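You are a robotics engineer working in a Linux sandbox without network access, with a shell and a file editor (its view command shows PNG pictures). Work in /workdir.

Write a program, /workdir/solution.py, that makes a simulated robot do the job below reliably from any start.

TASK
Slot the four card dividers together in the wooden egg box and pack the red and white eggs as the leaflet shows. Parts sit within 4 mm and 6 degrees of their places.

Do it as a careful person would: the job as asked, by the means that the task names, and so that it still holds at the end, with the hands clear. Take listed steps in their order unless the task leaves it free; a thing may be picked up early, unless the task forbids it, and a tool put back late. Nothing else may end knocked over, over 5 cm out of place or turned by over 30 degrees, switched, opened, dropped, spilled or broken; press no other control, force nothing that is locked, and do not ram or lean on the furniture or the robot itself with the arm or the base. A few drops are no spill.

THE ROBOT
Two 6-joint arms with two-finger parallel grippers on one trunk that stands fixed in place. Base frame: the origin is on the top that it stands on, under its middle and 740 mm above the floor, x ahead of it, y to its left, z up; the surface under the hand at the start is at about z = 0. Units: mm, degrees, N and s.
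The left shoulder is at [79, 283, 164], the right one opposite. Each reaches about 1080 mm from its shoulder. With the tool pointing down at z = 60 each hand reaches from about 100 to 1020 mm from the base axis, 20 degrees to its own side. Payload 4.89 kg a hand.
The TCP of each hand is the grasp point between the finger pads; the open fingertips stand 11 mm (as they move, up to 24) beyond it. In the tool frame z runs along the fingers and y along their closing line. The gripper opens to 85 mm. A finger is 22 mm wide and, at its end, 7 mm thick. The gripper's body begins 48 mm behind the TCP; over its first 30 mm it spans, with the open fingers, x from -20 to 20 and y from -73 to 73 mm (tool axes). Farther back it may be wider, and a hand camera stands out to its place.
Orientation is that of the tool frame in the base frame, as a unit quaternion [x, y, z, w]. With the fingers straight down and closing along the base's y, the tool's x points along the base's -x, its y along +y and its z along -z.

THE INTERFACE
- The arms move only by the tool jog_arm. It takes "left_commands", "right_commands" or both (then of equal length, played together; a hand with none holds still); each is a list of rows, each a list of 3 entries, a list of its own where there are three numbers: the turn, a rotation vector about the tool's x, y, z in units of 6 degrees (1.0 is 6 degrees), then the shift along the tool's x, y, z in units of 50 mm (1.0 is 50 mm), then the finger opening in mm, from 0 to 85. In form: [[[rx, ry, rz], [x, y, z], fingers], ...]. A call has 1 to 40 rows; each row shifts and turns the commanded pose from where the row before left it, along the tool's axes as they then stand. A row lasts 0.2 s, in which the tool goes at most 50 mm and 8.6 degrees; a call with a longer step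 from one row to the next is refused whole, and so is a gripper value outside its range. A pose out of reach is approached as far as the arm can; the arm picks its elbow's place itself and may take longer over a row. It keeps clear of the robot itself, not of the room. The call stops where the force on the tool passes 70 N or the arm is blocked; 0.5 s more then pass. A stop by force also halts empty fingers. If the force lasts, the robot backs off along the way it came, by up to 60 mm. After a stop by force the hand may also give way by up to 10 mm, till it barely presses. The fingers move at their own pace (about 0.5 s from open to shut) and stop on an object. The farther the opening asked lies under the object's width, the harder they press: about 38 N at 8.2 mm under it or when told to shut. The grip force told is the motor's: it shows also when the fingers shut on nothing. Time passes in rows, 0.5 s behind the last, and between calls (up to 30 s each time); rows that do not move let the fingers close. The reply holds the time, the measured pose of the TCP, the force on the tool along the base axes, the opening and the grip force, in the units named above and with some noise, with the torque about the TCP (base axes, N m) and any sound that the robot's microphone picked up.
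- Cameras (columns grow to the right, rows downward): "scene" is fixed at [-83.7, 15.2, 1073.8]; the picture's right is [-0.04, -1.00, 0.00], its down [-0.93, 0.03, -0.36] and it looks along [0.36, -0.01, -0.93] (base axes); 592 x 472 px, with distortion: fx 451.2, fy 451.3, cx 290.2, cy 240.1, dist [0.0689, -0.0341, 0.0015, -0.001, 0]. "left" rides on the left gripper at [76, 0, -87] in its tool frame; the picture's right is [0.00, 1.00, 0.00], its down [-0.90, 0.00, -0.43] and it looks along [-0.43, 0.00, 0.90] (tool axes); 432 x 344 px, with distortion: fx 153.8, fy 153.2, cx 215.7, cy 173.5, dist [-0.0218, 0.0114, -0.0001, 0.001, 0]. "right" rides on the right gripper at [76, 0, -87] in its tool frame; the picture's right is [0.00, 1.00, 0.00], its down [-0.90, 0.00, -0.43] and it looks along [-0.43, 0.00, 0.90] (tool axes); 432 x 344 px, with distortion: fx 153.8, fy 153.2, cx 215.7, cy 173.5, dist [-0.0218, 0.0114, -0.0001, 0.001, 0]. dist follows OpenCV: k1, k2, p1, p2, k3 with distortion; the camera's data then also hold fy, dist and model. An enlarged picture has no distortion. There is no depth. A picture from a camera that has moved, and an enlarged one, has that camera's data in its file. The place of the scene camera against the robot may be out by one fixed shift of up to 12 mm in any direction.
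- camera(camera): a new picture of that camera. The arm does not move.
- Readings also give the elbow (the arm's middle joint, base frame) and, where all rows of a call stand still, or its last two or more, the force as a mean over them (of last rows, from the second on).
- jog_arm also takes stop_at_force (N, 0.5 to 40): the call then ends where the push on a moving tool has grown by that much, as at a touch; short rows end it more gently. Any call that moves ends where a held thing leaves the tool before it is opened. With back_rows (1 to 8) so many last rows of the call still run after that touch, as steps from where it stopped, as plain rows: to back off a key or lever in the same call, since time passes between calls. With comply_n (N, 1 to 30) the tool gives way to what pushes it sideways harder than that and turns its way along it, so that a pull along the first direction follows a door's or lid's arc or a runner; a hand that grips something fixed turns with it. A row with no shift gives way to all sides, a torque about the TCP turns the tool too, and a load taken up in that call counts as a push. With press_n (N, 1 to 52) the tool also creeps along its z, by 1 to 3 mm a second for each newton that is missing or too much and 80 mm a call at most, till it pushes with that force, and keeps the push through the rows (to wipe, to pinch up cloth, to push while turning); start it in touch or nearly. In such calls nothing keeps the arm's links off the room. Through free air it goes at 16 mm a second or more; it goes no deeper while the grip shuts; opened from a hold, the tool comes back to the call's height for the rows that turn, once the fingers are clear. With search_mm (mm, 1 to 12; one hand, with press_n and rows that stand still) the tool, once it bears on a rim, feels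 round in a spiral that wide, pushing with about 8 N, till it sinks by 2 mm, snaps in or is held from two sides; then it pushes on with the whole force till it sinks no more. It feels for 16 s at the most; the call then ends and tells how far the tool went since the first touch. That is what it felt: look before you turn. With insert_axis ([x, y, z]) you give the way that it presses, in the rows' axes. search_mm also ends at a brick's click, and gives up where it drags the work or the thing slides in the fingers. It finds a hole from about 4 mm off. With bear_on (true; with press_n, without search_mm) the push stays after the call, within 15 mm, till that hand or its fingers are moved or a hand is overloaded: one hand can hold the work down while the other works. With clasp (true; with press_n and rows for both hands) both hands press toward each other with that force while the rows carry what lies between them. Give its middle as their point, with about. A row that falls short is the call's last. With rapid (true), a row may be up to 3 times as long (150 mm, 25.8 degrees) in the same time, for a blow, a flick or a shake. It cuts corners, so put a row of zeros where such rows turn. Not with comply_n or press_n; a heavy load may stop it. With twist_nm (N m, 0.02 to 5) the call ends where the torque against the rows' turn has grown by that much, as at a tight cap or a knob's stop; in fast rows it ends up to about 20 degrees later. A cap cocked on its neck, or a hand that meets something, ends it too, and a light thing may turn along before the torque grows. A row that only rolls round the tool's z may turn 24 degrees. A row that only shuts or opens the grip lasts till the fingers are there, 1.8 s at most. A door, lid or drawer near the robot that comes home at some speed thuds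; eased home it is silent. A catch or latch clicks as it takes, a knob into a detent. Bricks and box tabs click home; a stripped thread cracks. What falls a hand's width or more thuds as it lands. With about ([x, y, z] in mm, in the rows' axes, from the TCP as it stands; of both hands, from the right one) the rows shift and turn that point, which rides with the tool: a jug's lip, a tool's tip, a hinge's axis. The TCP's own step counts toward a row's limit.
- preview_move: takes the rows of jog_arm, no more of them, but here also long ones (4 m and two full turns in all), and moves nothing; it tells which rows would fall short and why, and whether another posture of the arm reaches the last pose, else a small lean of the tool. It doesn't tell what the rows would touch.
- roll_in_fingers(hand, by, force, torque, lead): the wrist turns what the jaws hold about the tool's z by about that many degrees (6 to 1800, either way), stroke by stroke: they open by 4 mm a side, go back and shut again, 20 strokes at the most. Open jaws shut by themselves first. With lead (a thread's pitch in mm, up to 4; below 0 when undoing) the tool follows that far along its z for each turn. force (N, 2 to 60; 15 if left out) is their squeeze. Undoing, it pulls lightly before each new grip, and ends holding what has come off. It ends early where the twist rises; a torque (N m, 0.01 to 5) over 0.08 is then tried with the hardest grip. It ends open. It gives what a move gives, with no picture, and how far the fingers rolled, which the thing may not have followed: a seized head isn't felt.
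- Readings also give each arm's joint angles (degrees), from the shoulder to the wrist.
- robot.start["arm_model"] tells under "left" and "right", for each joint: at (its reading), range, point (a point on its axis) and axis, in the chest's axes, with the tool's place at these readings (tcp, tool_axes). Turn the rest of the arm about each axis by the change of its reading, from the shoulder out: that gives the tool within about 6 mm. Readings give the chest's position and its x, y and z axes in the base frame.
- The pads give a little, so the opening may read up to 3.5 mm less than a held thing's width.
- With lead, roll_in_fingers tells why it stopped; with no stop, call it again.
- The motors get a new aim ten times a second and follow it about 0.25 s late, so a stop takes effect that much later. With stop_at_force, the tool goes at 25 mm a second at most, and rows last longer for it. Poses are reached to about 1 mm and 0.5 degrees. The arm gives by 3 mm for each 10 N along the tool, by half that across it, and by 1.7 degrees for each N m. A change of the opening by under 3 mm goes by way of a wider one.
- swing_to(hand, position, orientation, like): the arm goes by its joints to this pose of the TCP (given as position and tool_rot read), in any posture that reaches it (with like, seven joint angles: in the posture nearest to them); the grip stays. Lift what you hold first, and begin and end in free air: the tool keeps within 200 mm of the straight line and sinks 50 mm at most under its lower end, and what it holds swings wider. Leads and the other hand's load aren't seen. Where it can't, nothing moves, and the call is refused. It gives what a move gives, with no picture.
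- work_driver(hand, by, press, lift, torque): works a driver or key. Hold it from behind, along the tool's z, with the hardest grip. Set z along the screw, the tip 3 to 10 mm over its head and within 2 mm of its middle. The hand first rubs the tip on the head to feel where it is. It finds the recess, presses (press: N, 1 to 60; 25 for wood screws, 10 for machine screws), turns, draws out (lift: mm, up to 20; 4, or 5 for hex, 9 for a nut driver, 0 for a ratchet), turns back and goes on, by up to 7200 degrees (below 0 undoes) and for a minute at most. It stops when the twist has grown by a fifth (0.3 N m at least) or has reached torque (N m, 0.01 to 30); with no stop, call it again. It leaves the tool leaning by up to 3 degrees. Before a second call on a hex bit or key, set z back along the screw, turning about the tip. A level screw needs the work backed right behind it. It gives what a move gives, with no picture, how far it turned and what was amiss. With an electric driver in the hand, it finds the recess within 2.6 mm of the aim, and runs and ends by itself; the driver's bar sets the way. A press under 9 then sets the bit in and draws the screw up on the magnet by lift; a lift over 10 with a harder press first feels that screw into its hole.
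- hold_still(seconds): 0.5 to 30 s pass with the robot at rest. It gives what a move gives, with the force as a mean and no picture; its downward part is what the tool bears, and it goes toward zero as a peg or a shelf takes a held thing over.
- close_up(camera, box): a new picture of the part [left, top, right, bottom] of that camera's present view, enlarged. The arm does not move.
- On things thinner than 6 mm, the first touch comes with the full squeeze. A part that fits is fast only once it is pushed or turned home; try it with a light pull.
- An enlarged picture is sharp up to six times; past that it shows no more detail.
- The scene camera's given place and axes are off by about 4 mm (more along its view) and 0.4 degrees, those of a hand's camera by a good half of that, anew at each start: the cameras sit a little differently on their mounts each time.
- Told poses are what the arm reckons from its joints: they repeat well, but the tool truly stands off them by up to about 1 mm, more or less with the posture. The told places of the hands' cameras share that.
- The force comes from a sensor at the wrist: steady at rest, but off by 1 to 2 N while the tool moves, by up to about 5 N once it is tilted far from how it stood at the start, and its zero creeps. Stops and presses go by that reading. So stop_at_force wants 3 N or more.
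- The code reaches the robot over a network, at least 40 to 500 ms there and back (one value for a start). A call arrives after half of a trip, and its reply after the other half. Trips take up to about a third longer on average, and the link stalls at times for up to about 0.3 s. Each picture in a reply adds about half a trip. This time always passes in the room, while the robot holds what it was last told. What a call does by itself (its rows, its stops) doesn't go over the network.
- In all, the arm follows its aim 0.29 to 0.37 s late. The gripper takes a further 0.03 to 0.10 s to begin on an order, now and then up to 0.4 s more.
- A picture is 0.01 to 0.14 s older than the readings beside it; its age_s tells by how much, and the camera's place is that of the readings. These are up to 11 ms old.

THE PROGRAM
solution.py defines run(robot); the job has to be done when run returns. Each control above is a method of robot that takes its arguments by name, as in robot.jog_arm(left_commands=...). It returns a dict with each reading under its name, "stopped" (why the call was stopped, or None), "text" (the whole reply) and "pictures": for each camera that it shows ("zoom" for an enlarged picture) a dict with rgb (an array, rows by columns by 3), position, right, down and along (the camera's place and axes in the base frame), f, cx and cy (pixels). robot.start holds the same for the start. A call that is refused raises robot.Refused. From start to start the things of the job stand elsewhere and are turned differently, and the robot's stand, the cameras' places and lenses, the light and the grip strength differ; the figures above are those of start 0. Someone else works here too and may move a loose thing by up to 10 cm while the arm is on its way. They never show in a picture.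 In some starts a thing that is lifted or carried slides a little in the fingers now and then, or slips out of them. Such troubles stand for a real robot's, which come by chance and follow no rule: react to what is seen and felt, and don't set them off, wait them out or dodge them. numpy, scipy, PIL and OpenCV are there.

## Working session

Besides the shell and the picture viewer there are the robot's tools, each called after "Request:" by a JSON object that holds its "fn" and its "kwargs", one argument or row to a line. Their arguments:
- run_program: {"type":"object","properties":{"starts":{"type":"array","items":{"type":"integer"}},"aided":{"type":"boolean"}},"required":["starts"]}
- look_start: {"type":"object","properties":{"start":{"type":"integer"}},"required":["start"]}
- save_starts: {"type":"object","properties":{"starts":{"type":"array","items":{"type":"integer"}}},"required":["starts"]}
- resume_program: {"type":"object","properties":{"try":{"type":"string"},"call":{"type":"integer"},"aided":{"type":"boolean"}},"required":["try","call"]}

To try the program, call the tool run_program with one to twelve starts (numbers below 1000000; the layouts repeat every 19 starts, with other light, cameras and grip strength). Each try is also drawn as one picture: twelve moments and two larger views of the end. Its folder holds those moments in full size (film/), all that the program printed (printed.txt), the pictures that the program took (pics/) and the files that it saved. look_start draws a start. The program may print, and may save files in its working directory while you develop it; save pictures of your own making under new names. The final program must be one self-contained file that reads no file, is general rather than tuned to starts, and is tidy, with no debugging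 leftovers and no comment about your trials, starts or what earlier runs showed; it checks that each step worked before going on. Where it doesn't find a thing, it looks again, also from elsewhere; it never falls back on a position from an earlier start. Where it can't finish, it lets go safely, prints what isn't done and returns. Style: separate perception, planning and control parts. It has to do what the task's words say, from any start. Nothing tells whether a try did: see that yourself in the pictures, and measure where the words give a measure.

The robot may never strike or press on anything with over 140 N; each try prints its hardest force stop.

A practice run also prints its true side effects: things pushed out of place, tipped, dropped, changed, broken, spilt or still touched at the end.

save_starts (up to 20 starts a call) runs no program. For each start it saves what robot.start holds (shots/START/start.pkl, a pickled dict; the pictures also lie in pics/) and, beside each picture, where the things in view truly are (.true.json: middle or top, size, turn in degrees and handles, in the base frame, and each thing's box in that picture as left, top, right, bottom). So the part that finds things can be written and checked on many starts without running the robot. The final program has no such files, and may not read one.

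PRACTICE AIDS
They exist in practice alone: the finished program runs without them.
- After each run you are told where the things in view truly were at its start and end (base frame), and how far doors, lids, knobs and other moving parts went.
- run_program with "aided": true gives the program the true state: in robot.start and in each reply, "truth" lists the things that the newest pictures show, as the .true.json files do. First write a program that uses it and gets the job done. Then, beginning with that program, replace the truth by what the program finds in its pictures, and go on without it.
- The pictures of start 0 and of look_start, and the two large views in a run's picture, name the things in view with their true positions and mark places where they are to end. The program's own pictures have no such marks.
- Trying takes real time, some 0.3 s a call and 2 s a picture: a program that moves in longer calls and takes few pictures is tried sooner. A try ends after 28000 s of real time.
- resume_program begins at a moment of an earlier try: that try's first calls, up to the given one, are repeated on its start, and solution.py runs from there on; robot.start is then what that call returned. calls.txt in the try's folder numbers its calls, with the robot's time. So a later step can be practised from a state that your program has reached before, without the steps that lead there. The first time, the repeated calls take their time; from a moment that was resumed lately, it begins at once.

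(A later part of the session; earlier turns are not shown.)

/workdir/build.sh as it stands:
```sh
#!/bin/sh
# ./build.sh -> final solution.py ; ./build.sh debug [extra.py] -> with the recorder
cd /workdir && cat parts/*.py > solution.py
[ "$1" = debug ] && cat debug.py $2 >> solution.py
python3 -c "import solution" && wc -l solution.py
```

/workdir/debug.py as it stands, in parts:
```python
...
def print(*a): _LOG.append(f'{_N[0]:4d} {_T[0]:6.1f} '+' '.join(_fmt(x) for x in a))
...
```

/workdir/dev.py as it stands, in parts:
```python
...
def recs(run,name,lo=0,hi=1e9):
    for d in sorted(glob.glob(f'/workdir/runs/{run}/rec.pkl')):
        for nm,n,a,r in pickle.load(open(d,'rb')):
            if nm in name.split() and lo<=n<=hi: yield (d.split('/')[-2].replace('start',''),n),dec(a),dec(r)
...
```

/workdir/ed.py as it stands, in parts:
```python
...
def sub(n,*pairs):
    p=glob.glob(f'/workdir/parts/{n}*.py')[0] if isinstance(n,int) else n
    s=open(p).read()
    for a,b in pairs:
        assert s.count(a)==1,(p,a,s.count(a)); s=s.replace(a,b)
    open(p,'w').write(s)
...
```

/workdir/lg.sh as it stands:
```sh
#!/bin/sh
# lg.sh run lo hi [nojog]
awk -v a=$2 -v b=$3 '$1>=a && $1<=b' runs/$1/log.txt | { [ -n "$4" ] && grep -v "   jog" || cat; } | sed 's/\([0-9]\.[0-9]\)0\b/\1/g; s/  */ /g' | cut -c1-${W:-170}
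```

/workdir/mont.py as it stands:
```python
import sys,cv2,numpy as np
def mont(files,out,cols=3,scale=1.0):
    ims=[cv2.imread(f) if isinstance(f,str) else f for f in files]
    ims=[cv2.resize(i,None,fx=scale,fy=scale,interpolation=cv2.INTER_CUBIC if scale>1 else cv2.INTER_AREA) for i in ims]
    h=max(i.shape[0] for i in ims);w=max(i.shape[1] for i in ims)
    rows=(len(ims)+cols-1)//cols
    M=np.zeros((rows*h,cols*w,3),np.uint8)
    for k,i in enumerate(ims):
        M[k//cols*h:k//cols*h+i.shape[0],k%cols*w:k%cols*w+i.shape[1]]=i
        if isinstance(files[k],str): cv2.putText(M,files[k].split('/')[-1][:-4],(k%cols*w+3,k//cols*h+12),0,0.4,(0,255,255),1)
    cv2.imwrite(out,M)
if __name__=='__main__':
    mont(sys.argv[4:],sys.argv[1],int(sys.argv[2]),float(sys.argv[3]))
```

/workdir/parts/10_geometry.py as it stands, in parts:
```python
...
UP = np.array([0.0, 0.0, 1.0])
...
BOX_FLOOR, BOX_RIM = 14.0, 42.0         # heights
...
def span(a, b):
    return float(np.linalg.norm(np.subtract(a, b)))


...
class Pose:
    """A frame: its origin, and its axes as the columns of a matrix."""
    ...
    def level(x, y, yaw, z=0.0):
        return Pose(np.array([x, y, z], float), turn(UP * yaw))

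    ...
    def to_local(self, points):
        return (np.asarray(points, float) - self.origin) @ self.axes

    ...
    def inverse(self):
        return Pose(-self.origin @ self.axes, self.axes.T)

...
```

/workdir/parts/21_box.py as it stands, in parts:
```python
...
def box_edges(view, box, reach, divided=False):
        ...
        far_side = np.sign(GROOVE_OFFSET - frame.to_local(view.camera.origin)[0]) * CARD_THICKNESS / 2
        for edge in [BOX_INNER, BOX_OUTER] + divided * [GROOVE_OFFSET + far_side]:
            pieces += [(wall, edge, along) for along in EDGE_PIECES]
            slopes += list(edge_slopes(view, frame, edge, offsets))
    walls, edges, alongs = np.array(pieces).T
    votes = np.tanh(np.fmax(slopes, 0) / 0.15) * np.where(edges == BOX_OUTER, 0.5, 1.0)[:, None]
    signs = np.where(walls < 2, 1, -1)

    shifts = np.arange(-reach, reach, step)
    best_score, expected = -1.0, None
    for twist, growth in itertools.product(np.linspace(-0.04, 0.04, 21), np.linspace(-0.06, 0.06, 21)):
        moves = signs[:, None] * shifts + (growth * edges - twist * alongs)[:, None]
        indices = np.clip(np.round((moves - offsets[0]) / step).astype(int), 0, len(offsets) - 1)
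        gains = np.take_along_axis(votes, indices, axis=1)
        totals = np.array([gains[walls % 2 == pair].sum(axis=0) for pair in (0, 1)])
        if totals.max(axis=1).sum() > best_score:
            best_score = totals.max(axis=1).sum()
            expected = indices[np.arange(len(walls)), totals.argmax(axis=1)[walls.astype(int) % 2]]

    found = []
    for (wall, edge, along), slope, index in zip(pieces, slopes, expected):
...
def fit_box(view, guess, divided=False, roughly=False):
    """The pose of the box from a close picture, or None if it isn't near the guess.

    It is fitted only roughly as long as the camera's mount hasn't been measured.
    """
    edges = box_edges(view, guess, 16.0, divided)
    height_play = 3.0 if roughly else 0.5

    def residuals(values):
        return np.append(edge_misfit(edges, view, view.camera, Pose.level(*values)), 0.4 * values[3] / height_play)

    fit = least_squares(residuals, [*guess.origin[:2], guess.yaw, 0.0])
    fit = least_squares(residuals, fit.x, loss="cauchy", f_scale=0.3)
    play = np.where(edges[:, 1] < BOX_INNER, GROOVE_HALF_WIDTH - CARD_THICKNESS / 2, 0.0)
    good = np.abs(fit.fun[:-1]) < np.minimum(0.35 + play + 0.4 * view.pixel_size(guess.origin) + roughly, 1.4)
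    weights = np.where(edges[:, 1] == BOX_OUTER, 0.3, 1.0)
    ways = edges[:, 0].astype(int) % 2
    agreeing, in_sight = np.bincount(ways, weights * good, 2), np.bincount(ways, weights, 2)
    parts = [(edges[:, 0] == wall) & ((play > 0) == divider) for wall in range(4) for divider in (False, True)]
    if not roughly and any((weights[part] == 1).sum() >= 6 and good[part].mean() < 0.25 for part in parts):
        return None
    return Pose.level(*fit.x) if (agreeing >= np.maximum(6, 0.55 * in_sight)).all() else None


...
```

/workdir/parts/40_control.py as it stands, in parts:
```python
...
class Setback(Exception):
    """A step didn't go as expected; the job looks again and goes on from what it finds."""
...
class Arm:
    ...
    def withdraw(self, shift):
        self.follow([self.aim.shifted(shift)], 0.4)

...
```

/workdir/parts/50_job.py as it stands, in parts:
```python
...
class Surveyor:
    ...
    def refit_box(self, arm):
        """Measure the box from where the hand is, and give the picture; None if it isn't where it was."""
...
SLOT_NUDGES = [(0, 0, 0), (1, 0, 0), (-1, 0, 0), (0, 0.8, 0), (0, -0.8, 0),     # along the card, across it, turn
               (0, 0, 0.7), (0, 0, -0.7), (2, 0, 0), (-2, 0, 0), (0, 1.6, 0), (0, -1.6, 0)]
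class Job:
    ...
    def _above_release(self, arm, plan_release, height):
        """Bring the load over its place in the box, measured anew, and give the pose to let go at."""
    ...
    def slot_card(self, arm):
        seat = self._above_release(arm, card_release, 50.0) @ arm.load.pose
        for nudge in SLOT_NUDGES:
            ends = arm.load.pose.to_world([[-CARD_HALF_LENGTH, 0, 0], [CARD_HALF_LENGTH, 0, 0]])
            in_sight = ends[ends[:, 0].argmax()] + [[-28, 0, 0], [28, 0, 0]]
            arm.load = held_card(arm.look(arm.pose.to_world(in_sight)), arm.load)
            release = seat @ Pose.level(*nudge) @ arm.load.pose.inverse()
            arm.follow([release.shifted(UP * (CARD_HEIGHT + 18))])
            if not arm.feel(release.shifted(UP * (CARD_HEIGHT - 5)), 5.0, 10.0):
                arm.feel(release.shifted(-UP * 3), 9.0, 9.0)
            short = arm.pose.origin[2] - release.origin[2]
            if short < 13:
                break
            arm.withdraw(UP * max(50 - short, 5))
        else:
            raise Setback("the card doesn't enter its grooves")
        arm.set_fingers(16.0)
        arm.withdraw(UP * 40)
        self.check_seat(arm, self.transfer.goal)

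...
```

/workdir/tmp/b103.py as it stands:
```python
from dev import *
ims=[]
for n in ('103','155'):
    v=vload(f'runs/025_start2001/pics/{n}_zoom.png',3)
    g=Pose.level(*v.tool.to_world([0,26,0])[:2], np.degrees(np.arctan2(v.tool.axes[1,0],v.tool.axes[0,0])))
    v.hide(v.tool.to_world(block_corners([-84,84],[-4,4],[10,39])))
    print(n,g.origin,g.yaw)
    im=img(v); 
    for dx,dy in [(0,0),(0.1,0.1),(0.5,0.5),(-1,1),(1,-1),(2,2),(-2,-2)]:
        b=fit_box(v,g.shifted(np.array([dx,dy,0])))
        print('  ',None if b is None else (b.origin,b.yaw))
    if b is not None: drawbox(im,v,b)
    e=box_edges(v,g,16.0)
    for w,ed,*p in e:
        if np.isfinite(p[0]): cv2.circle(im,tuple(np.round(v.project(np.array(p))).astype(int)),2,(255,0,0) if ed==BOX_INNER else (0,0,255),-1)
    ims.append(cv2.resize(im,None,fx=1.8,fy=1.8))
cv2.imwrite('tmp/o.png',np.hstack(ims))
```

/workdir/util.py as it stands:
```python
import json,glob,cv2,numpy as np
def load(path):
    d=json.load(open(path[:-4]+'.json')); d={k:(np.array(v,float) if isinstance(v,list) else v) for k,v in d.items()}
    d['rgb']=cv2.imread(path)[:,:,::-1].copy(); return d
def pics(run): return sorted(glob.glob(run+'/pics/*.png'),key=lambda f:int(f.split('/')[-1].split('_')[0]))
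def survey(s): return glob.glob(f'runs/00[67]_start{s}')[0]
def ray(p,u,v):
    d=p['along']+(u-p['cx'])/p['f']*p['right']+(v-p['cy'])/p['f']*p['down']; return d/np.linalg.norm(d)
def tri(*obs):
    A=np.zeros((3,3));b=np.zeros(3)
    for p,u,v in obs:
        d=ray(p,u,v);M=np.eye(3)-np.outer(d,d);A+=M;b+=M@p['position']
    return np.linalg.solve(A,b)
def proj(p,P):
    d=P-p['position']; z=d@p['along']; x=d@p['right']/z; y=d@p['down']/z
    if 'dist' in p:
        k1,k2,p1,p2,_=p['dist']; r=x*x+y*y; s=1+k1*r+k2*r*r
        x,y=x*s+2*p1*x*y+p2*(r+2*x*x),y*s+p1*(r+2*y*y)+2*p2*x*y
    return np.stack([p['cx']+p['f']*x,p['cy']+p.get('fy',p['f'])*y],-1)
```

```bash
cd /workdir && python3 - <<'E'
from dev import *
import pickle
out=[]
for run in ('019_*','021_*','022_*','023_*','024_*','026_*'):
    for k,a,r in recs(run,'fit_box'):
        out.append((k,len(a),a[1],a[0].camera.origin[2],r, a[2] if len(a)>2 else None))
from collections import Counter
print(Counter(o[1] for o in out))
for rough in (True,False):
    sel=[o for o in out if (o[1]==2)==rough]
    z=np.array([o[4].origin[2] for o in sel if o[4] is not None])
    print(rough,len(sel),len(z),np.percentile(z,[0,0.2,1,5,50,95,99,99.8,100]))
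    for k,n,g,h,r,dv in sel:
        if r is None: print('None',k,g.origin,round(h),dv)
        elif abs(r.origin[2])>(7 if rough else 2.2) or (not rough and span(r.origin[:2],g.origin[:2])>2.2): print(k,r.origin,g.origin,round(h),dv)
E
```

```text
Counter({3: 1171, 2: 385, 4: 245})
True 385 381 [-9.5 -9.4 -8.6 -6.2 -1.   3.6  6.3  6.9  7. ]
('022_73', 30) [280.5  28.1  -7.4] [281.4  27.1  -0.1] 352 None
('022_73', 33) [279.7  28.2  -7. ] [281.4  27.1  -0.1] 203 None
('022_73', 42) [281.1  26.5  -7.3] [281.4  27.1  -0.1] 352 None
('023_88', 14) [302.1  88.2  -9.5] [301.8  89.3   0. ] 352 None
('023_88', 17) [302.1  88.1  -8.8] [301.8  89.3   0. ] 202 None
('023_88', 20) [304.3  90.1  -8.7] [301.8  89.3   0. ] 202 None
('023_88', 23) [302.3  92.2  -8.6] [301.8  89.3   0. ] 202 None
('023_88', 26) [302.4  92.   -9.3] [301.8  89.3   0. ] 352 None
('023_94', 33) [317.2  12.6   7. ] [315.4  16.3  -0. ] 203 None
None ('024_101', 16) [331.5  65.1   0. ] 201 None
None ('024_101', 19) [331.5  65.1   0. ] 202 None
None ('024_101', 22) [331.5  65.1   0. ] 202 None
None ('024_101', 25) [331.5  65.1   0. ] 352 None
False 1416 1395 [-9.8 -9.2 -6.6 -1.7  0.1  1.1  3.6  4.1  4.3]
('019_43', 17) [391.7 -85.5  -1.8] [391.9 -92.5   0. ] 353 False
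('019_43', 20) [391.5 -86.   -1.1] [391.9 -92.5   0. ] 202 False
('019_43', 23) [391.7 -89.4  -1.4] [391.9 -92.5   0. ] 203 False
('019_43', 26) [394.9 -89.1  -1.1] [391.9 -92.5   0. ] 203 False
('019_43', 29) [395.4 -89.8  -1.5] [391.9 -92.5   0. ] 353 False
('019_43', 34) [390.1 -87.5  -1.2] [393.4 -87.5  -0. ] 352 False
('019_43', 37) [390.4 -87.5  -0.8] [393.4 -87.5  -0. ] 202 False
None ('019_43', 43) [393.4 -87.5  -0. ] 201 False
('019_47', 20) [281.2  84.    1.5] [280.3  73.5   0. ] 351 False
('019_47', 23) [281.7  83.3   2.6] [280.3  73.5   0. ] 202 False
('019_47', 26) [281.1  76.7   2.6] [280.3  73.5   0. ] 202 False
('019_47', 29) [287.5  76.    2.5] [280.3  73.5   0. ] 202 False
('019_47', 32) [287.6  75.2   1.8] [280.3  73.5   0. ] 352 False
('019_47', 37) [287.7  78.    3.5] [284.6  79.7   0.1] 352 False
('019_47', 40) [288.   77.4   4. ] [284.6  79.7   0.1] 203 False
('019_47', 43) [284.   77.8   4.1] [284.6  79.7   0.1] 202 False
('019_47', 46) [284.3  81.9   3.9] [284.6  79.7   0.1] 202 False
('019_47', 49) [284.1  81.3   3.4] [284.6  79.7   0.1] 353 False
('019_48', 32) [209.4  -3.5  -3.4] [209.   -5.2  -0. ] 352 False
('019_48', 35) [209.5  -3.7  -3.1] [209.   -5.2  -0. ] 201 False
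('019_48', 38) [211.   -6.6  -3.2] [209.   -5.2  -0. ] 201 False
('019_48', 41) [208.   -8.1  -3.1] [209.   -5.2  -0. ] 201 False
('019_48', 44) [207.6  -8.3  -3.7] [209.   -5.2  -0. ] 351 False
None ('019_48', 321) [229.9 -18.9   0. ] 310 True
None ('019_48', 508) [208.6  -5.6  -0.2] 221 True
None ('019_48', 515) [208.6  -6.   -0.7] 221 True
('019_50', 14) [301.   91.6   1. ] [300.8  88.5   0. ] 352 False
('019_50', 17) [301.2  91.7   1.7] [300.8  88.5   0. ] 202 False
('019_50', 26) [303.2  89.2   1.1] [300.8  88.5   0. ] 352 False
('019_50', 31) [301.8  87.3   2.7] [302.1  90.5   0.1] 351 False
None ('019_50', 34) [302.1  90.5   0.1] 201 False
('019_50', 37) [299.2  90.5   3.2] [302.1  90.5   0.1] 202 False
('019_50', 40) [302.   93.3   3.1] [302.1  90.5   0.1] 201 False
('019_50', 43) [302.4  94.1   2.6] [302.1  90.5   0.1] 351 False
('019_52', 13) [287.6  19.9  -3.2] [287.1  19.    0. ] 351 False
None ('019_52', 16) [287.1  19.    0. ] 202 False
('019_52', 19) [288.8  18.6  -2.5] [287.1  19.    0. ] 202 False
('019_52', 22) [289.7  19.9  -2.6] [287.1  19.    0. ] 202 False
('019_52', 25) [289.7  19.8  -3. ] [287.1  19.    0. ] 351 False
('019_52', 30) [289.3  22.1  -1.3] [288.7  19.9  -0.1] 352 False
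('019_52', 33) [289.1  22.2  -1. ] [288.7  19.9  -0.1] 202 False
('019_52', 36) [291.4  19.9  -0.7] [288.7  19.9  -0.1] 202 False
None ('019_52', 39) [288.7  19.9  -0.1] 202 False
('019_52', 42) [289.3  17.7  -1.6] [288.7  19.9  -0.1] 352 False
('019_58', 39) [251.5  42.2  -0.3] [252.3  40.   -0. ] 202 False
('019_58', 202) [297.7  57.8   0. ] [295.2  57.9   0. ] 178 False
('019_60', 13) [339.8  12.4  -5.9] [337.1  10.    0. ] 352 False
('019_60', 16) [339.5  12.3  -5.1] [337.1  10.    0. ] 202 False
('019_60', 19) [337.8  12.4  -5.1] [337.1  10.    0. ] 201 False
('019_60', 22) [337.7  10.8  -5.2] [337.1  10.    0. ] 201 False
('019_60', 25) [337.4  10.3  -6. ] [337.1  10.    0. ] 351 False
('019_60', 30) [341.1  12.5   4. ] [338.6  11.5  -0.1] 352 False
('019_60', 33) [341.4  13.1   4.2] [338.6  11.5  -0.1] 202 False
('019_60', 36) [339.7   8.3   4.3] [338.6  11.5  -0.1] 202 False
('019_60', 39) [334.7  10.2   3.9] [338.6  11.5  -0.1] 202 False
('019_60', 42) [335.4  10.1   3.7] [338.6  11.5  -0.1] 352 False
('019_61', 13) [355.   95.9  -3.1] [349.5  92.2   0. ] 353 False
('019_61', 16) [355.6  96.1  -2.4] [349.5  92.2   0. ] 203 False
('019_61', 19) [352.2  93.9  -2.2] [349.5  92.2   0. ] 203 False
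('019_61', 22) [354.4  90.4  -2.3] [349.5  92.2   0. ] 203 False
('019_61', 25) [354.8  90.3  -2.9] [349.5  92.2   0. ] 353 False
None ('019_61', 33) [355.   93.2  -0. ] 202 False
('019_63', 13) [334.5  66.6  -1.4] [331.9  70.5   0. ] 352 False
None ('019_63', 16) [331.9  70.5   0. ] 203 False
('019_63', 19) [334.6  69.6  -1. ] [331.9  70.5   0. ] 202 False
('019_63', 39) [334.7  66.9  -2. ] [332.7  68.5  -0. ] 202 False
('019_63', 42) [334.6  65.9  -1.6] [332.7  68.5  -0. ] 353 False
('019_64', 19) [285.2 114.4   1.8] [287.3 112.1   0. ] 202 False
('019_64', 22) [283.3 113.7   1.7] [287.3 112.1   0. ] 202 False
('019_64', 25) [284.  114.3   1.1] [287.3 112.1   0. ] 352 False
('019_64', 30) [286.1 115.   -0.9] [284.7 113.2   0. ] 352 False
('019_64', 36) [286.5 111.7  -0.4] [284.7 113.2   0. ] 201 False
('019_64', 39) [283.1 110.8  -1.3] [284.7 113.2   0. ] 202 False
('019_64', 42) [283.2 110.5  -0.7] [284.7 113.2   0. ] 352 False
('019_65', 13) [285.6 120.9  -7.4] [285.2 122.4   0. ] 353 False
('019_65', 16) [285.9 120.8  -7. ] [285.2 122.4   0. ] 202 False
('019_65', 19) [287.1 121.6  -7.1] [285.2 122.4   0. ] 203 False
('019_65', 22) [286.2 122.8  -7.2] [285.2 122.4   0. ] 202 False
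('019_65', 25) [286.1 123.4  -7.5] [285.2 122.4   0. ] 352 False
('019_65', 30) [288.2 122.1  -2.2] [286.  122.   -0.1] 352 False
('019_65', 33) [288.4 122.   -1.3] [286.  122.   -0.1] 202 False
('019_65', 36) [286.4 119.3  -1.3] [286.  122.   -0.1] 202 False
('019_65', 39) [283.6 121.3  -1.4] [286.  122.   -0.1] 202 False
('019_65', 42) [283.8 121.3  -1.8] [286.  122.   -0.1] 353 False
('019_68', 13) [300.5 103.4  -1.5] [297.8 102.4   0. ] 353 False
('019_68', 16) [299.9 103.3  -1.2] [297.8 102.4   0. ] 202 False
('019_68', 22) [301.6 101.4  -1. ] [297.8 102.4   0. ] 202 False
('019_68', 25) [301.3 101.   -1.6] [297.8 102.4   0. ] 352 False
('019_68', 30) [302.6 103.7  -3.3] [300.8 102.4  -0.1] 353 False
('019_68', 33) [302. 103.  -3.] [300.8 102.4  -0.1] 202 False
('019_68', 36) [302.3 101.5  -2.9] [300.8 102.4  -0.1] 203 False
('019_68', 39) [300.6 101.1  -3.1] [300.8 102.4  -0.1] 203 False
('019_68', 42) [300.6 100.5  -3.5] [300.8 102.4  -0.1] 353 False
('021_40', 20) [325.5  93.2  -2.1] [325.6  98.7   0. ] 351 False
('021_40', 23) [325.9  93.   -1.7] [325.6  98.7   0. ] 202 False
('021_40', 26) [327.9  95.4  -1.3] [325.6  98.7   0. ] 202 False
('021_40', 43) [327.   97.5   0.6] [325.7  95.5  -0.1] 203 False
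('021_40', 46) [328.4  94.7   0.1] [325.7  95.5  -0.1] 203 False
('021_40', 49) [327.8  94.4  -1. ] [325.7  95.5  -0.1] 352 False
('021_48', 15) [209.2  -5.3  -1.8] [206.5  -5.3   0. ] 352 False
('021_48', 18) [209.2  -5.5  -1.3] [206.5  -5.3   0. ] 202 False
('021_48', 21) [209.2  -4.8  -1.3] [206.5  -5.3   0. ] 202 False
('021_48', 24) [209.   -4.6  -1.5] [206.5  -5.3   0. ] 201 False
('021_48', 27) [208.8  -5.1  -1.7] [206.5  -5.3   0. ] 352 False
('021_48', 32) [209.2  -3.7  -3.7] [209.   -5.1  -0. ] 351 False
('021_48', 35) [209.5  -3.4  -2.9] [209.   -5.1  -0. ] 202 False
('021_48', 38) [210.9  -6.4  -2.9] [209.   -5.1  -0. ] 202 False
('021_48', 41) [207.9  -7.9  -2.9] [209.   -5.1  -0. ] 201 False
('021_48', 44) [207.5  -8.3  -3.4] [209.   -5.1  -0. ] 351 False
('021_68', 13) [300.5 103.4  -1.5] [297.9 102.5   0. ] 353 False
('021_68', 22) [301.6 101.4  -1. ] [297.9 102.5   0. ] 203 False
('021_68', 25) [301.4 101.   -1.7] [297.9 102.5   0. ] 353 False
('021_68', 30) [302.6 103.8  -3.4] [300.8 102.4  -0.1] 353 False
('021_68', 33) [302.  103.   -2.9] [300.8 102.4  -0.1] 203 False
('021_68', 36) [302.3 101.4  -2.8] [300.8 102.4  -0.1] 202 False
('021_68', 39) [300.5 101.3  -3. ] [300.8 102.4  -0.1] 202 False
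('021_68', 42) [300.6 100.5  -3.4] [300.8 102.4  -0.1] 352 False
('021_69', 14) [300.   91.9   0.8] [299.8  84.7   0. ] 352 False
('021_69', 17) [300.1  91.7   1.5] [299.8  84.7   0. ] 202 False
('021_69', 20) [300.   87.8   1.4] [299.8  84.7   0. ] 202 False
('021_69', 23) [303.8  87.6   1.6] [299.8  84.7   0. ] 203 False
('021_69', 26) [304.2  87.1   0.7] [299.8  84.7   0. ] 352 False
('021_69', 31) [301.6  90.2  -2.5] [302.   89.6   0. ] 352 False
('021_69', 43) [301.7  89.1  -2.8] [302.   89.6   0. ] 351 False
('021_70', 13) [301.6  88.9  -2.7] [302.3  88.9   0. ] 353 False
('021_70', 22) [302.6  91.9  -2.2] [302.3  88.9   0. ] 202 False
('021_70', 25) [303.   91.4  -2.6] [302.3  88.9   0. ] 352 False
('021_70', 39) [299.7  91.9  -0.6] [302.3  90.2   0. ] 202 False
('021_70', 42) [299.3  92.3  -1.3] [302.3  90.2   0. ] 352 False
('021_71', 13) [290.7  18.3  -1.2] [289.2  21.8   0. ] 351 False
('021_71', 16) [290.4  18.6  -0.9] [289.2  21.8   0. ] 201 False
('021_72', 15) [286.5 -28.1   0.8] [283.5 -28.6   0. ] 352 False
('021_72', 18) [286.  -28.3   1.2] [283.5 -28.6   0. ] 202 False
('021_72', 21) [285.7 -28.1   1.7] [283.5 -28.6   0. ] 203 False
('021_72', 24) [285.8 -28.3   1.7] [283.5 -28.6   0. ] 203 False
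('021_72', 32) [284.7 -27.9   3.6] [286.  -28.2   0.1] 353 False
('021_72', 35) [284.7 -27.5   4.1] [286.  -28.2   0.1] 203 False
('021_72', 38) [285.  -28.    4.1] [286.  -28.2   0.1] 202 False
None ('021_72', 41) [286.  -28.2   0.1] 202 False
('021_72', 44) [284.3 -28.7   3.5] [286.  -28.2   0.1] 352 False
('021_73', 13) [278.9  32.1   1. ] [276.8  21.6   0. ] 352 False
('021_73', 16) [279.3  32.2   1.9] [276.8  21.6   0. ] 203 False
('021_73', 19) [276.5  25.2   1.8] [276.8  21.6   0. ] 202 False
('021_73', 22) [283.2  22.2   1.9] [276.8  21.6   0. ] 203 False
('021_73', 25) [283.7  21.6   1.1] [276.8  21.6   0. ] 352 False
('021_73', 30) [280.3  28.3  -7.2] [281.4  27.1  -0.1] 352 False
('021_73', 33) [279.9  28.3  -6.8] [281.4  27.1  -0.1] 202 False
('021_73', 36) [281.6  28.4  -6.6] [281.4  27.1  -0.1] 202 False
('021_73', 39) [281.5  26.6  -6.8] [281.4  27.1  -0.1] 202 False
('021_73', 42) [281.4  26.6  -7.3] [281.4  27.1  -0.1] 353 False
('021_74', 13) [250.1   3.3  -1.4] [251.7   9.1   0. ] 353 False
None ('021_74', 16) [251.7   9.1   0. ] 202 False
None ('021_74', 19) [251.7   9.1   0. ] 202 False
('021_74', 22) [248.4  10.4  -1. ] [251.7   9.1   0. ] 201 False
('021_74', 25) [248.3  10.9  -1.3] [251.7   9.1   0. ] 353 False
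('021_74', 35) [250.    3.2  -1.5] [251.6   6.3   0. ] 353 False
None ('021_74', 38) [251.6   6.3   0. ] 202 False
('021_74', 44) [248.3  10.7  -0.8] [251.6   6.3   0. ] 202 False
('021_74', 47) [248.2  10.9  -1.4] [251.6   6.3   0. ] 353 False
('021_75', 22) [316.6  18.2  -0.7] [315.4  14.8   0. ] 201 False
('021_75', 25) [316.2  18.   -1.1] [315.4  14.8   0. ] 352 False
('021_75', 30) [313.1  18.4  -9.7] [315.2  16.1  -0.1] 353 False
('021_75', 33) [313.8  18.8  -9. ] [315.2  16.1  -0.1] 201 False
('021_75', 36) [318.1  17.8  -9.3] [315.2  16.1  -0.1] 201 False
('021_75', 39) [317.2  13.5  -9.1] [315.2  16.1  -0.1] 202 False
('021_75', 42) [317.3  13.6  -9.8] [315.2  16.1  -0.1] 351 False
('021_76', 30) [313.9  70.3   1.4] [315.2  73.   -0. ] 353 False
('021_76', 33) [314.4  70.3   1.7] [315.2  73.   -0. ] 202 False
('021_76', 36) [312.6  73.9   1.7] [315.2  73.   -0. ] 202 False
('021_76', 39) [316.3  75.7   1.6] [315.2  73.   -0. ] 203 False
('021_76', 42) [316.7  75.8   1.1] [315.2  73.   -0. ] 353 False
None ('021_76', 105) [315.3  72.8   0.3] 144 False
None ('021_76', 246) [315.3  73.   -0.1] 206 True
None ('021_76', 255) [315.4  72.9   0.1] 206 True
('021_77', 13) [252.7  39.6   3.4] [252.6  36.3   0. ] 353 False
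('021_77', 16) [253.1  39.8   3.7] [252.6  36.3   0. ] 203 False
('021_77', 19) [252.2  40.8   4.1] [252.6  36.3   0. ] 202 False
('021_77', 22) [251.3  39.8   4.1] [252.6  36.3   0. ] 203 False
('021_77', 25) [251.8  39.4   3.6] [252.6  36.3   0. ] 353 False
None ('021_77', 103) [282.9  38.6   0. ] 256 False
None ('021_77', 406) [252.7  39.7   0.2] 224 True
None ('021_77', 596) [252.5  38.7   0.3] 217 True
None ('022_77', 104) [280.4  36.2   0. ] 256 False
None ('023_96', 99) [281.9  37.    0. ] 261 False
```

```bash
cd /workdir && cat ed.py | head -30; grep -n "box_edges\|fit_box(" parts/*.py; cat runs/024_start101/printed.txt; W=150 ./lg.sh 024_start101 0 75 | grep -i "fit_box\|fit_mount\|search_box" | head -30; nproc
```

```text
import glob
def sub(n,*pairs):
    p=glob.glob(f'/workdir/parts/{n}*.py')[0] if isinstance(n,int) else n
    s=open(p).read()
    for a,b in pairs:
        assert s.count(a)==1,(p,a,s.count(a)); s=s.replace(a,b)
    open(p,'w').write(s)
def put(n,start,end,new):
    """replace from the line starting with `start` up to (not incl.) `end` (None: to the end of file)"""
    p=glob.glob(f'/workdir/parts/{n}*.py')[0]
    s=open(p).read(); assert s.count(start)==1,(start,s.count(start)); i=s.index(start); j=len(s) if end is None else s.index(end,i+1)
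    open(p,'w').write(s[:i]+new+s[j:])
def add(n,new):
    p=glob.glob(f'/workdir/parts/{n}*.py')[0]; open(p,'a').write(new)
parts/21_box.py:60:def box_edges(view, box, reach, divided=False):
parts/21_box.py:105:def fit_box(view, guess, divided=False, roughly=False):
parts/21_box.py:110:    edges = box_edges(view, guess, 16.0, divided)
parts/21_box.py:131:    edges = [box_edges(view, box, 1.0) for view, box in zip(views, boxes)]
parts/50_job.py:67:            box = fit_box(view, self.scene.box, roughly=True)
parts/50_job.py:79:    def refit_box(self, arm):
parts/50_job.py:85:        box = fit_box(view, scene.box, len(scene.filled) == len(GROOVES))
parts/50_job.py:98:        if self.refit_box(arm):
parts/50_job.py:227:        if not self.refit_box(arm):
parts/50_job.py:421:            if self.surveyor.refit_box(arm) or just_found:
parts/50_job.py:452:            view = self.surveyor.refit_box(arm)
  25   38.6 Looking again: the box didn't stay put while it was measured.
 428  761.5 The dividers are slotted and the eggs packed. cpu 55 wall 976
 5 8.0 search_box => <[329.6 64.2 0. ] y-9.0>
 8 12.3 search_box => <[331.5 65.1 0. ] y-7.0>
 13 21.3 fit_box => <[329.9 68.6 0.4] y-7.9>
 16 24.9 fit_box => None
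 19 30.0 fit_box => None
 22 34.9 fit_box => None
 25 38.6 fit_box => None
 28 43.3 search_box => <[303.2 73.4 0. ] y-9.0>
 31 47.3 search_box => <[301.9 74.2 0. ] y-7.0>
 35 56.0 fit_box => <[301.2 77.1 0.1] y-8.1>
 38 59.8 fit_box => <[301.6 76.7 0.8] y-8.2>
 41 64.8 fit_box => <[304.3 74.5 1. ] y-8.1>
 44 70.1 fit_box => <[306.7 77.2 0.9] y-8.1>
 47 73.9 fit_box => <[306.7 77. 0.4] y-8.2>
 47 73.9 fit_mount <[ 74.7 -0.2 -87.1] y90.1 l154> => (<[ 76.2 1.6 -86.1] y90.1 l154>, <[304. 77. -0.] y-8.1>, 0.28)
 52 84.2 fit_box => <[305.6 77. -6.6] y-8.0>
 55 87.8 fit_box => <[304.6 77.5 -6.2] y-8.0>
 58 92.9 fit_box => <[305.3 76.3 -6.1] y-8.0>
 61 98.1 fit_box => <[304. 75.5 -5.9] y-8.0>
 64 101.8 fit_box => <[303.1 76. -6.6] y-8.0>
 64 101.8 fit_mount <[ 76.2 0.3 -87.2] y90.1 l155> => (<[ 78.2 0.3 -92.7] y90.0 l154>, <[304.4 76.6 -0.1] y-7.9>, 0.36)
 67 106.4 search_box => <[304.4 76.6 0. ] y-9.0>
2
```

```bash
cd /workdir && python3 - <<'E'
from ed import *
sub(21,
('''def box_edges(view, box, reach, divided=False):
    """The pieces of the box's top edges in sight, as wall number, distance from the middle and place seen (or NaN)."""
    step = 0.2
''','''def box_edges(view, box, reach, height_reach, divided=False):
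    """The pieces of the box's top edges in sight, as wall number, distance from the middle and place seen (or NaN)."""
    step = 0.2
'''),
('''    shifts = np.arange(-reach, reach, step)
    best_score, expected = -1.0, None
    for twist, growth in itertools.product(np.linspace(-0.04, 0.04, 21), np.linspace(-0.06, 0.06, 21)):
''','''    shifts = np.arange(-reach, reach, step)
    growths = np.arange(-height_reach, height_reach + 0.5) / (box.to_local(view.camera.origin)[2] - BOX_RIM)
    best_score, expected = -1.0, None
    for twist, growth in itertools.product(np.linspace(-0.04, 0.04, 21), growths):
'''),
('''    edges = box_edges(view, guess, 16.0, divided)
    height_play = 3.0 if roughly else 0.5
''','''    height_reach, height_play = (11.0, 3.0) if roughly else (3.0, 0.5)
    edges = box_edges(view, guess, 16.0, height_reach, divided)
'''),
('''    fit = least_squares(residuals, fit.x, loss="cauchy", f_scale=0.3)
    play =''','''    fit = least_squares(residuals, fit.x, loss="cauchy", f_scale=0.3)
    if abs(fit.x[3]) > 1.5 * height_reach:
        return None
    play ='''),
("box_edges(view, box, 1.0) for","box_edges(view, box, 1.0, 1.0) for"))
sub(50,
('''        seat = self._above_release(arm, card_release, 50.0) @ arm.load.pose
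        for nudge in SLOT_NUDGES:
''','''        release = self._above_release(arm, card_release, 50.0)
        seat = self.scene.box.inverse() @ release @ arm.load.pose
        for nudge in SLOT_NUDGES:
'''),
("release = seat @ Pose.level(*nudge) @","release = self.scene.box @ seat @ Pose.level(*nudge) @"),
('''            arm.withdraw(UP * max(50 - short, 5))
''','''            arm.withdraw(UP * max(50 - short, 5))
            if not self.surveyor.refit_box(arm):
                raise Setback("the box isn't where it was")
'''))
E
grep -n "def move_box" -A12 parts/31_scene.py
cat > tmp/rebox.py <<'E'
from dev import *
D={True:[],False:[]}
for run in sys.argv[1:]:
    for k,a,r in recs(run,'fit_box'):
        rough=len(a)==2
        b=fit_box(a[0],a[1],False if rough else a[2],rough)
        if (b is None)!=(r is None): print(k,rough,'old',r and r.origin,'new',b and b.origin)
        elif b is not None:
            d=span(b.origin,r.origin); D[rough].append(d)
            if d>0.4: print(k,rough,r.origin,b.origin,'guess',a[1].origin)
np.set_printoptions(precision=2)
for k in D: print(k,len(D[k]),np.percentile(D[k],[50,90,99,100]))
E
python3 - < tmp/b103.py | awk 'NR%4==2'
(python3 - '022_*' '026_*' '023_start8*' < tmp/rebox.py &  python3 - '024_*' '023_start9*' < tmp/rebox.py; wait)
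```

```text
86:    def move_box(self, box):
87-        """Take the box's new place, along with what lies in it."""
88-        if self.box is not None:
89-            box = Pose(box.origin, turn(UP * (self.box.yaw + wrap(box.yaw - self.box.yaw, 90))))
90-            self.eggs = [egg.moved(box @ self.box.inverse()) if self.in_box(egg.centre) else egg for egg in self.eggs]
91-        self.box = box
92-
93-    def support(self, point):
94-        """The height of what an egg rests on here."""
95-        if self.in_box(point):
96-            return self.box.origin[2] + BOX_FLOOR
97-        if any((np.abs(slot.to_local(point)[:2]) < RACK_HALF_SIZE).all() for slot in self.rack):
98-            return RACK_HEIGHT
   (array([334.3,  68.4,  -0.7]), -7.719888141580436)
   (array([334.2,  68.4,  -0.7]), -7.723005987002746)
('022_74', 471) False [249.7   6.    0.3] [249.6   6.1  -0.2] guess [249.5   7.    0.1]
('022_77', 482) False [252.4  39.3   0.2] [252.6  39.2   1.1] guess [252.5  39.1   0.2]
('022_78', 241) False [325.8  94.1   0.9] [325.9  94.2   0.1] guess [326.   94.4   0.4]
('026_2011', 195) False [281.3  27.8   0.7] [281.2  27.8   0.1] guess [280.9  27.8  -0. ]
True 170 [0.   0.01 0.09 0.14]
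False 325 [0.   0.02 0.49 0.93]
('024_104', 329) False [284.6  79.5   1.4] [284.7  79.3   0.2] guess [284.7  79.    0.8]
('024_108', 333) False [301.5  90.6   0.2] [301.7  90.5   1.7] guess [301.7  90.6  -0. ]
('023_94', 16) True [316.   12.6  -3.3] [316.   12.5  -2.9] guess [318.1  17.3   0. ]
('023_96', 410) False [252.2  39.6   0.8] [252.  40.  -0.] guess [252.2  39.7  -0.3]
True 211 [0.   0.01 0.12 0.41]
False 380 [0.   0.02 0.17 1.52]Traceback (most recent call last):
  File "<stdin>", line 13, in <module>
TypeError: box_edges() missing 1 required positional argument: 'height_reach'
```

```bash
cd /workdir && ./build.sh && awk 'length>120' solution.py | wc -l && cp solution.py tmp/final_027.py; grep -c "pickle\|_spy\|truth" solution.py
```

```text
2604 solution.py
0
0
```

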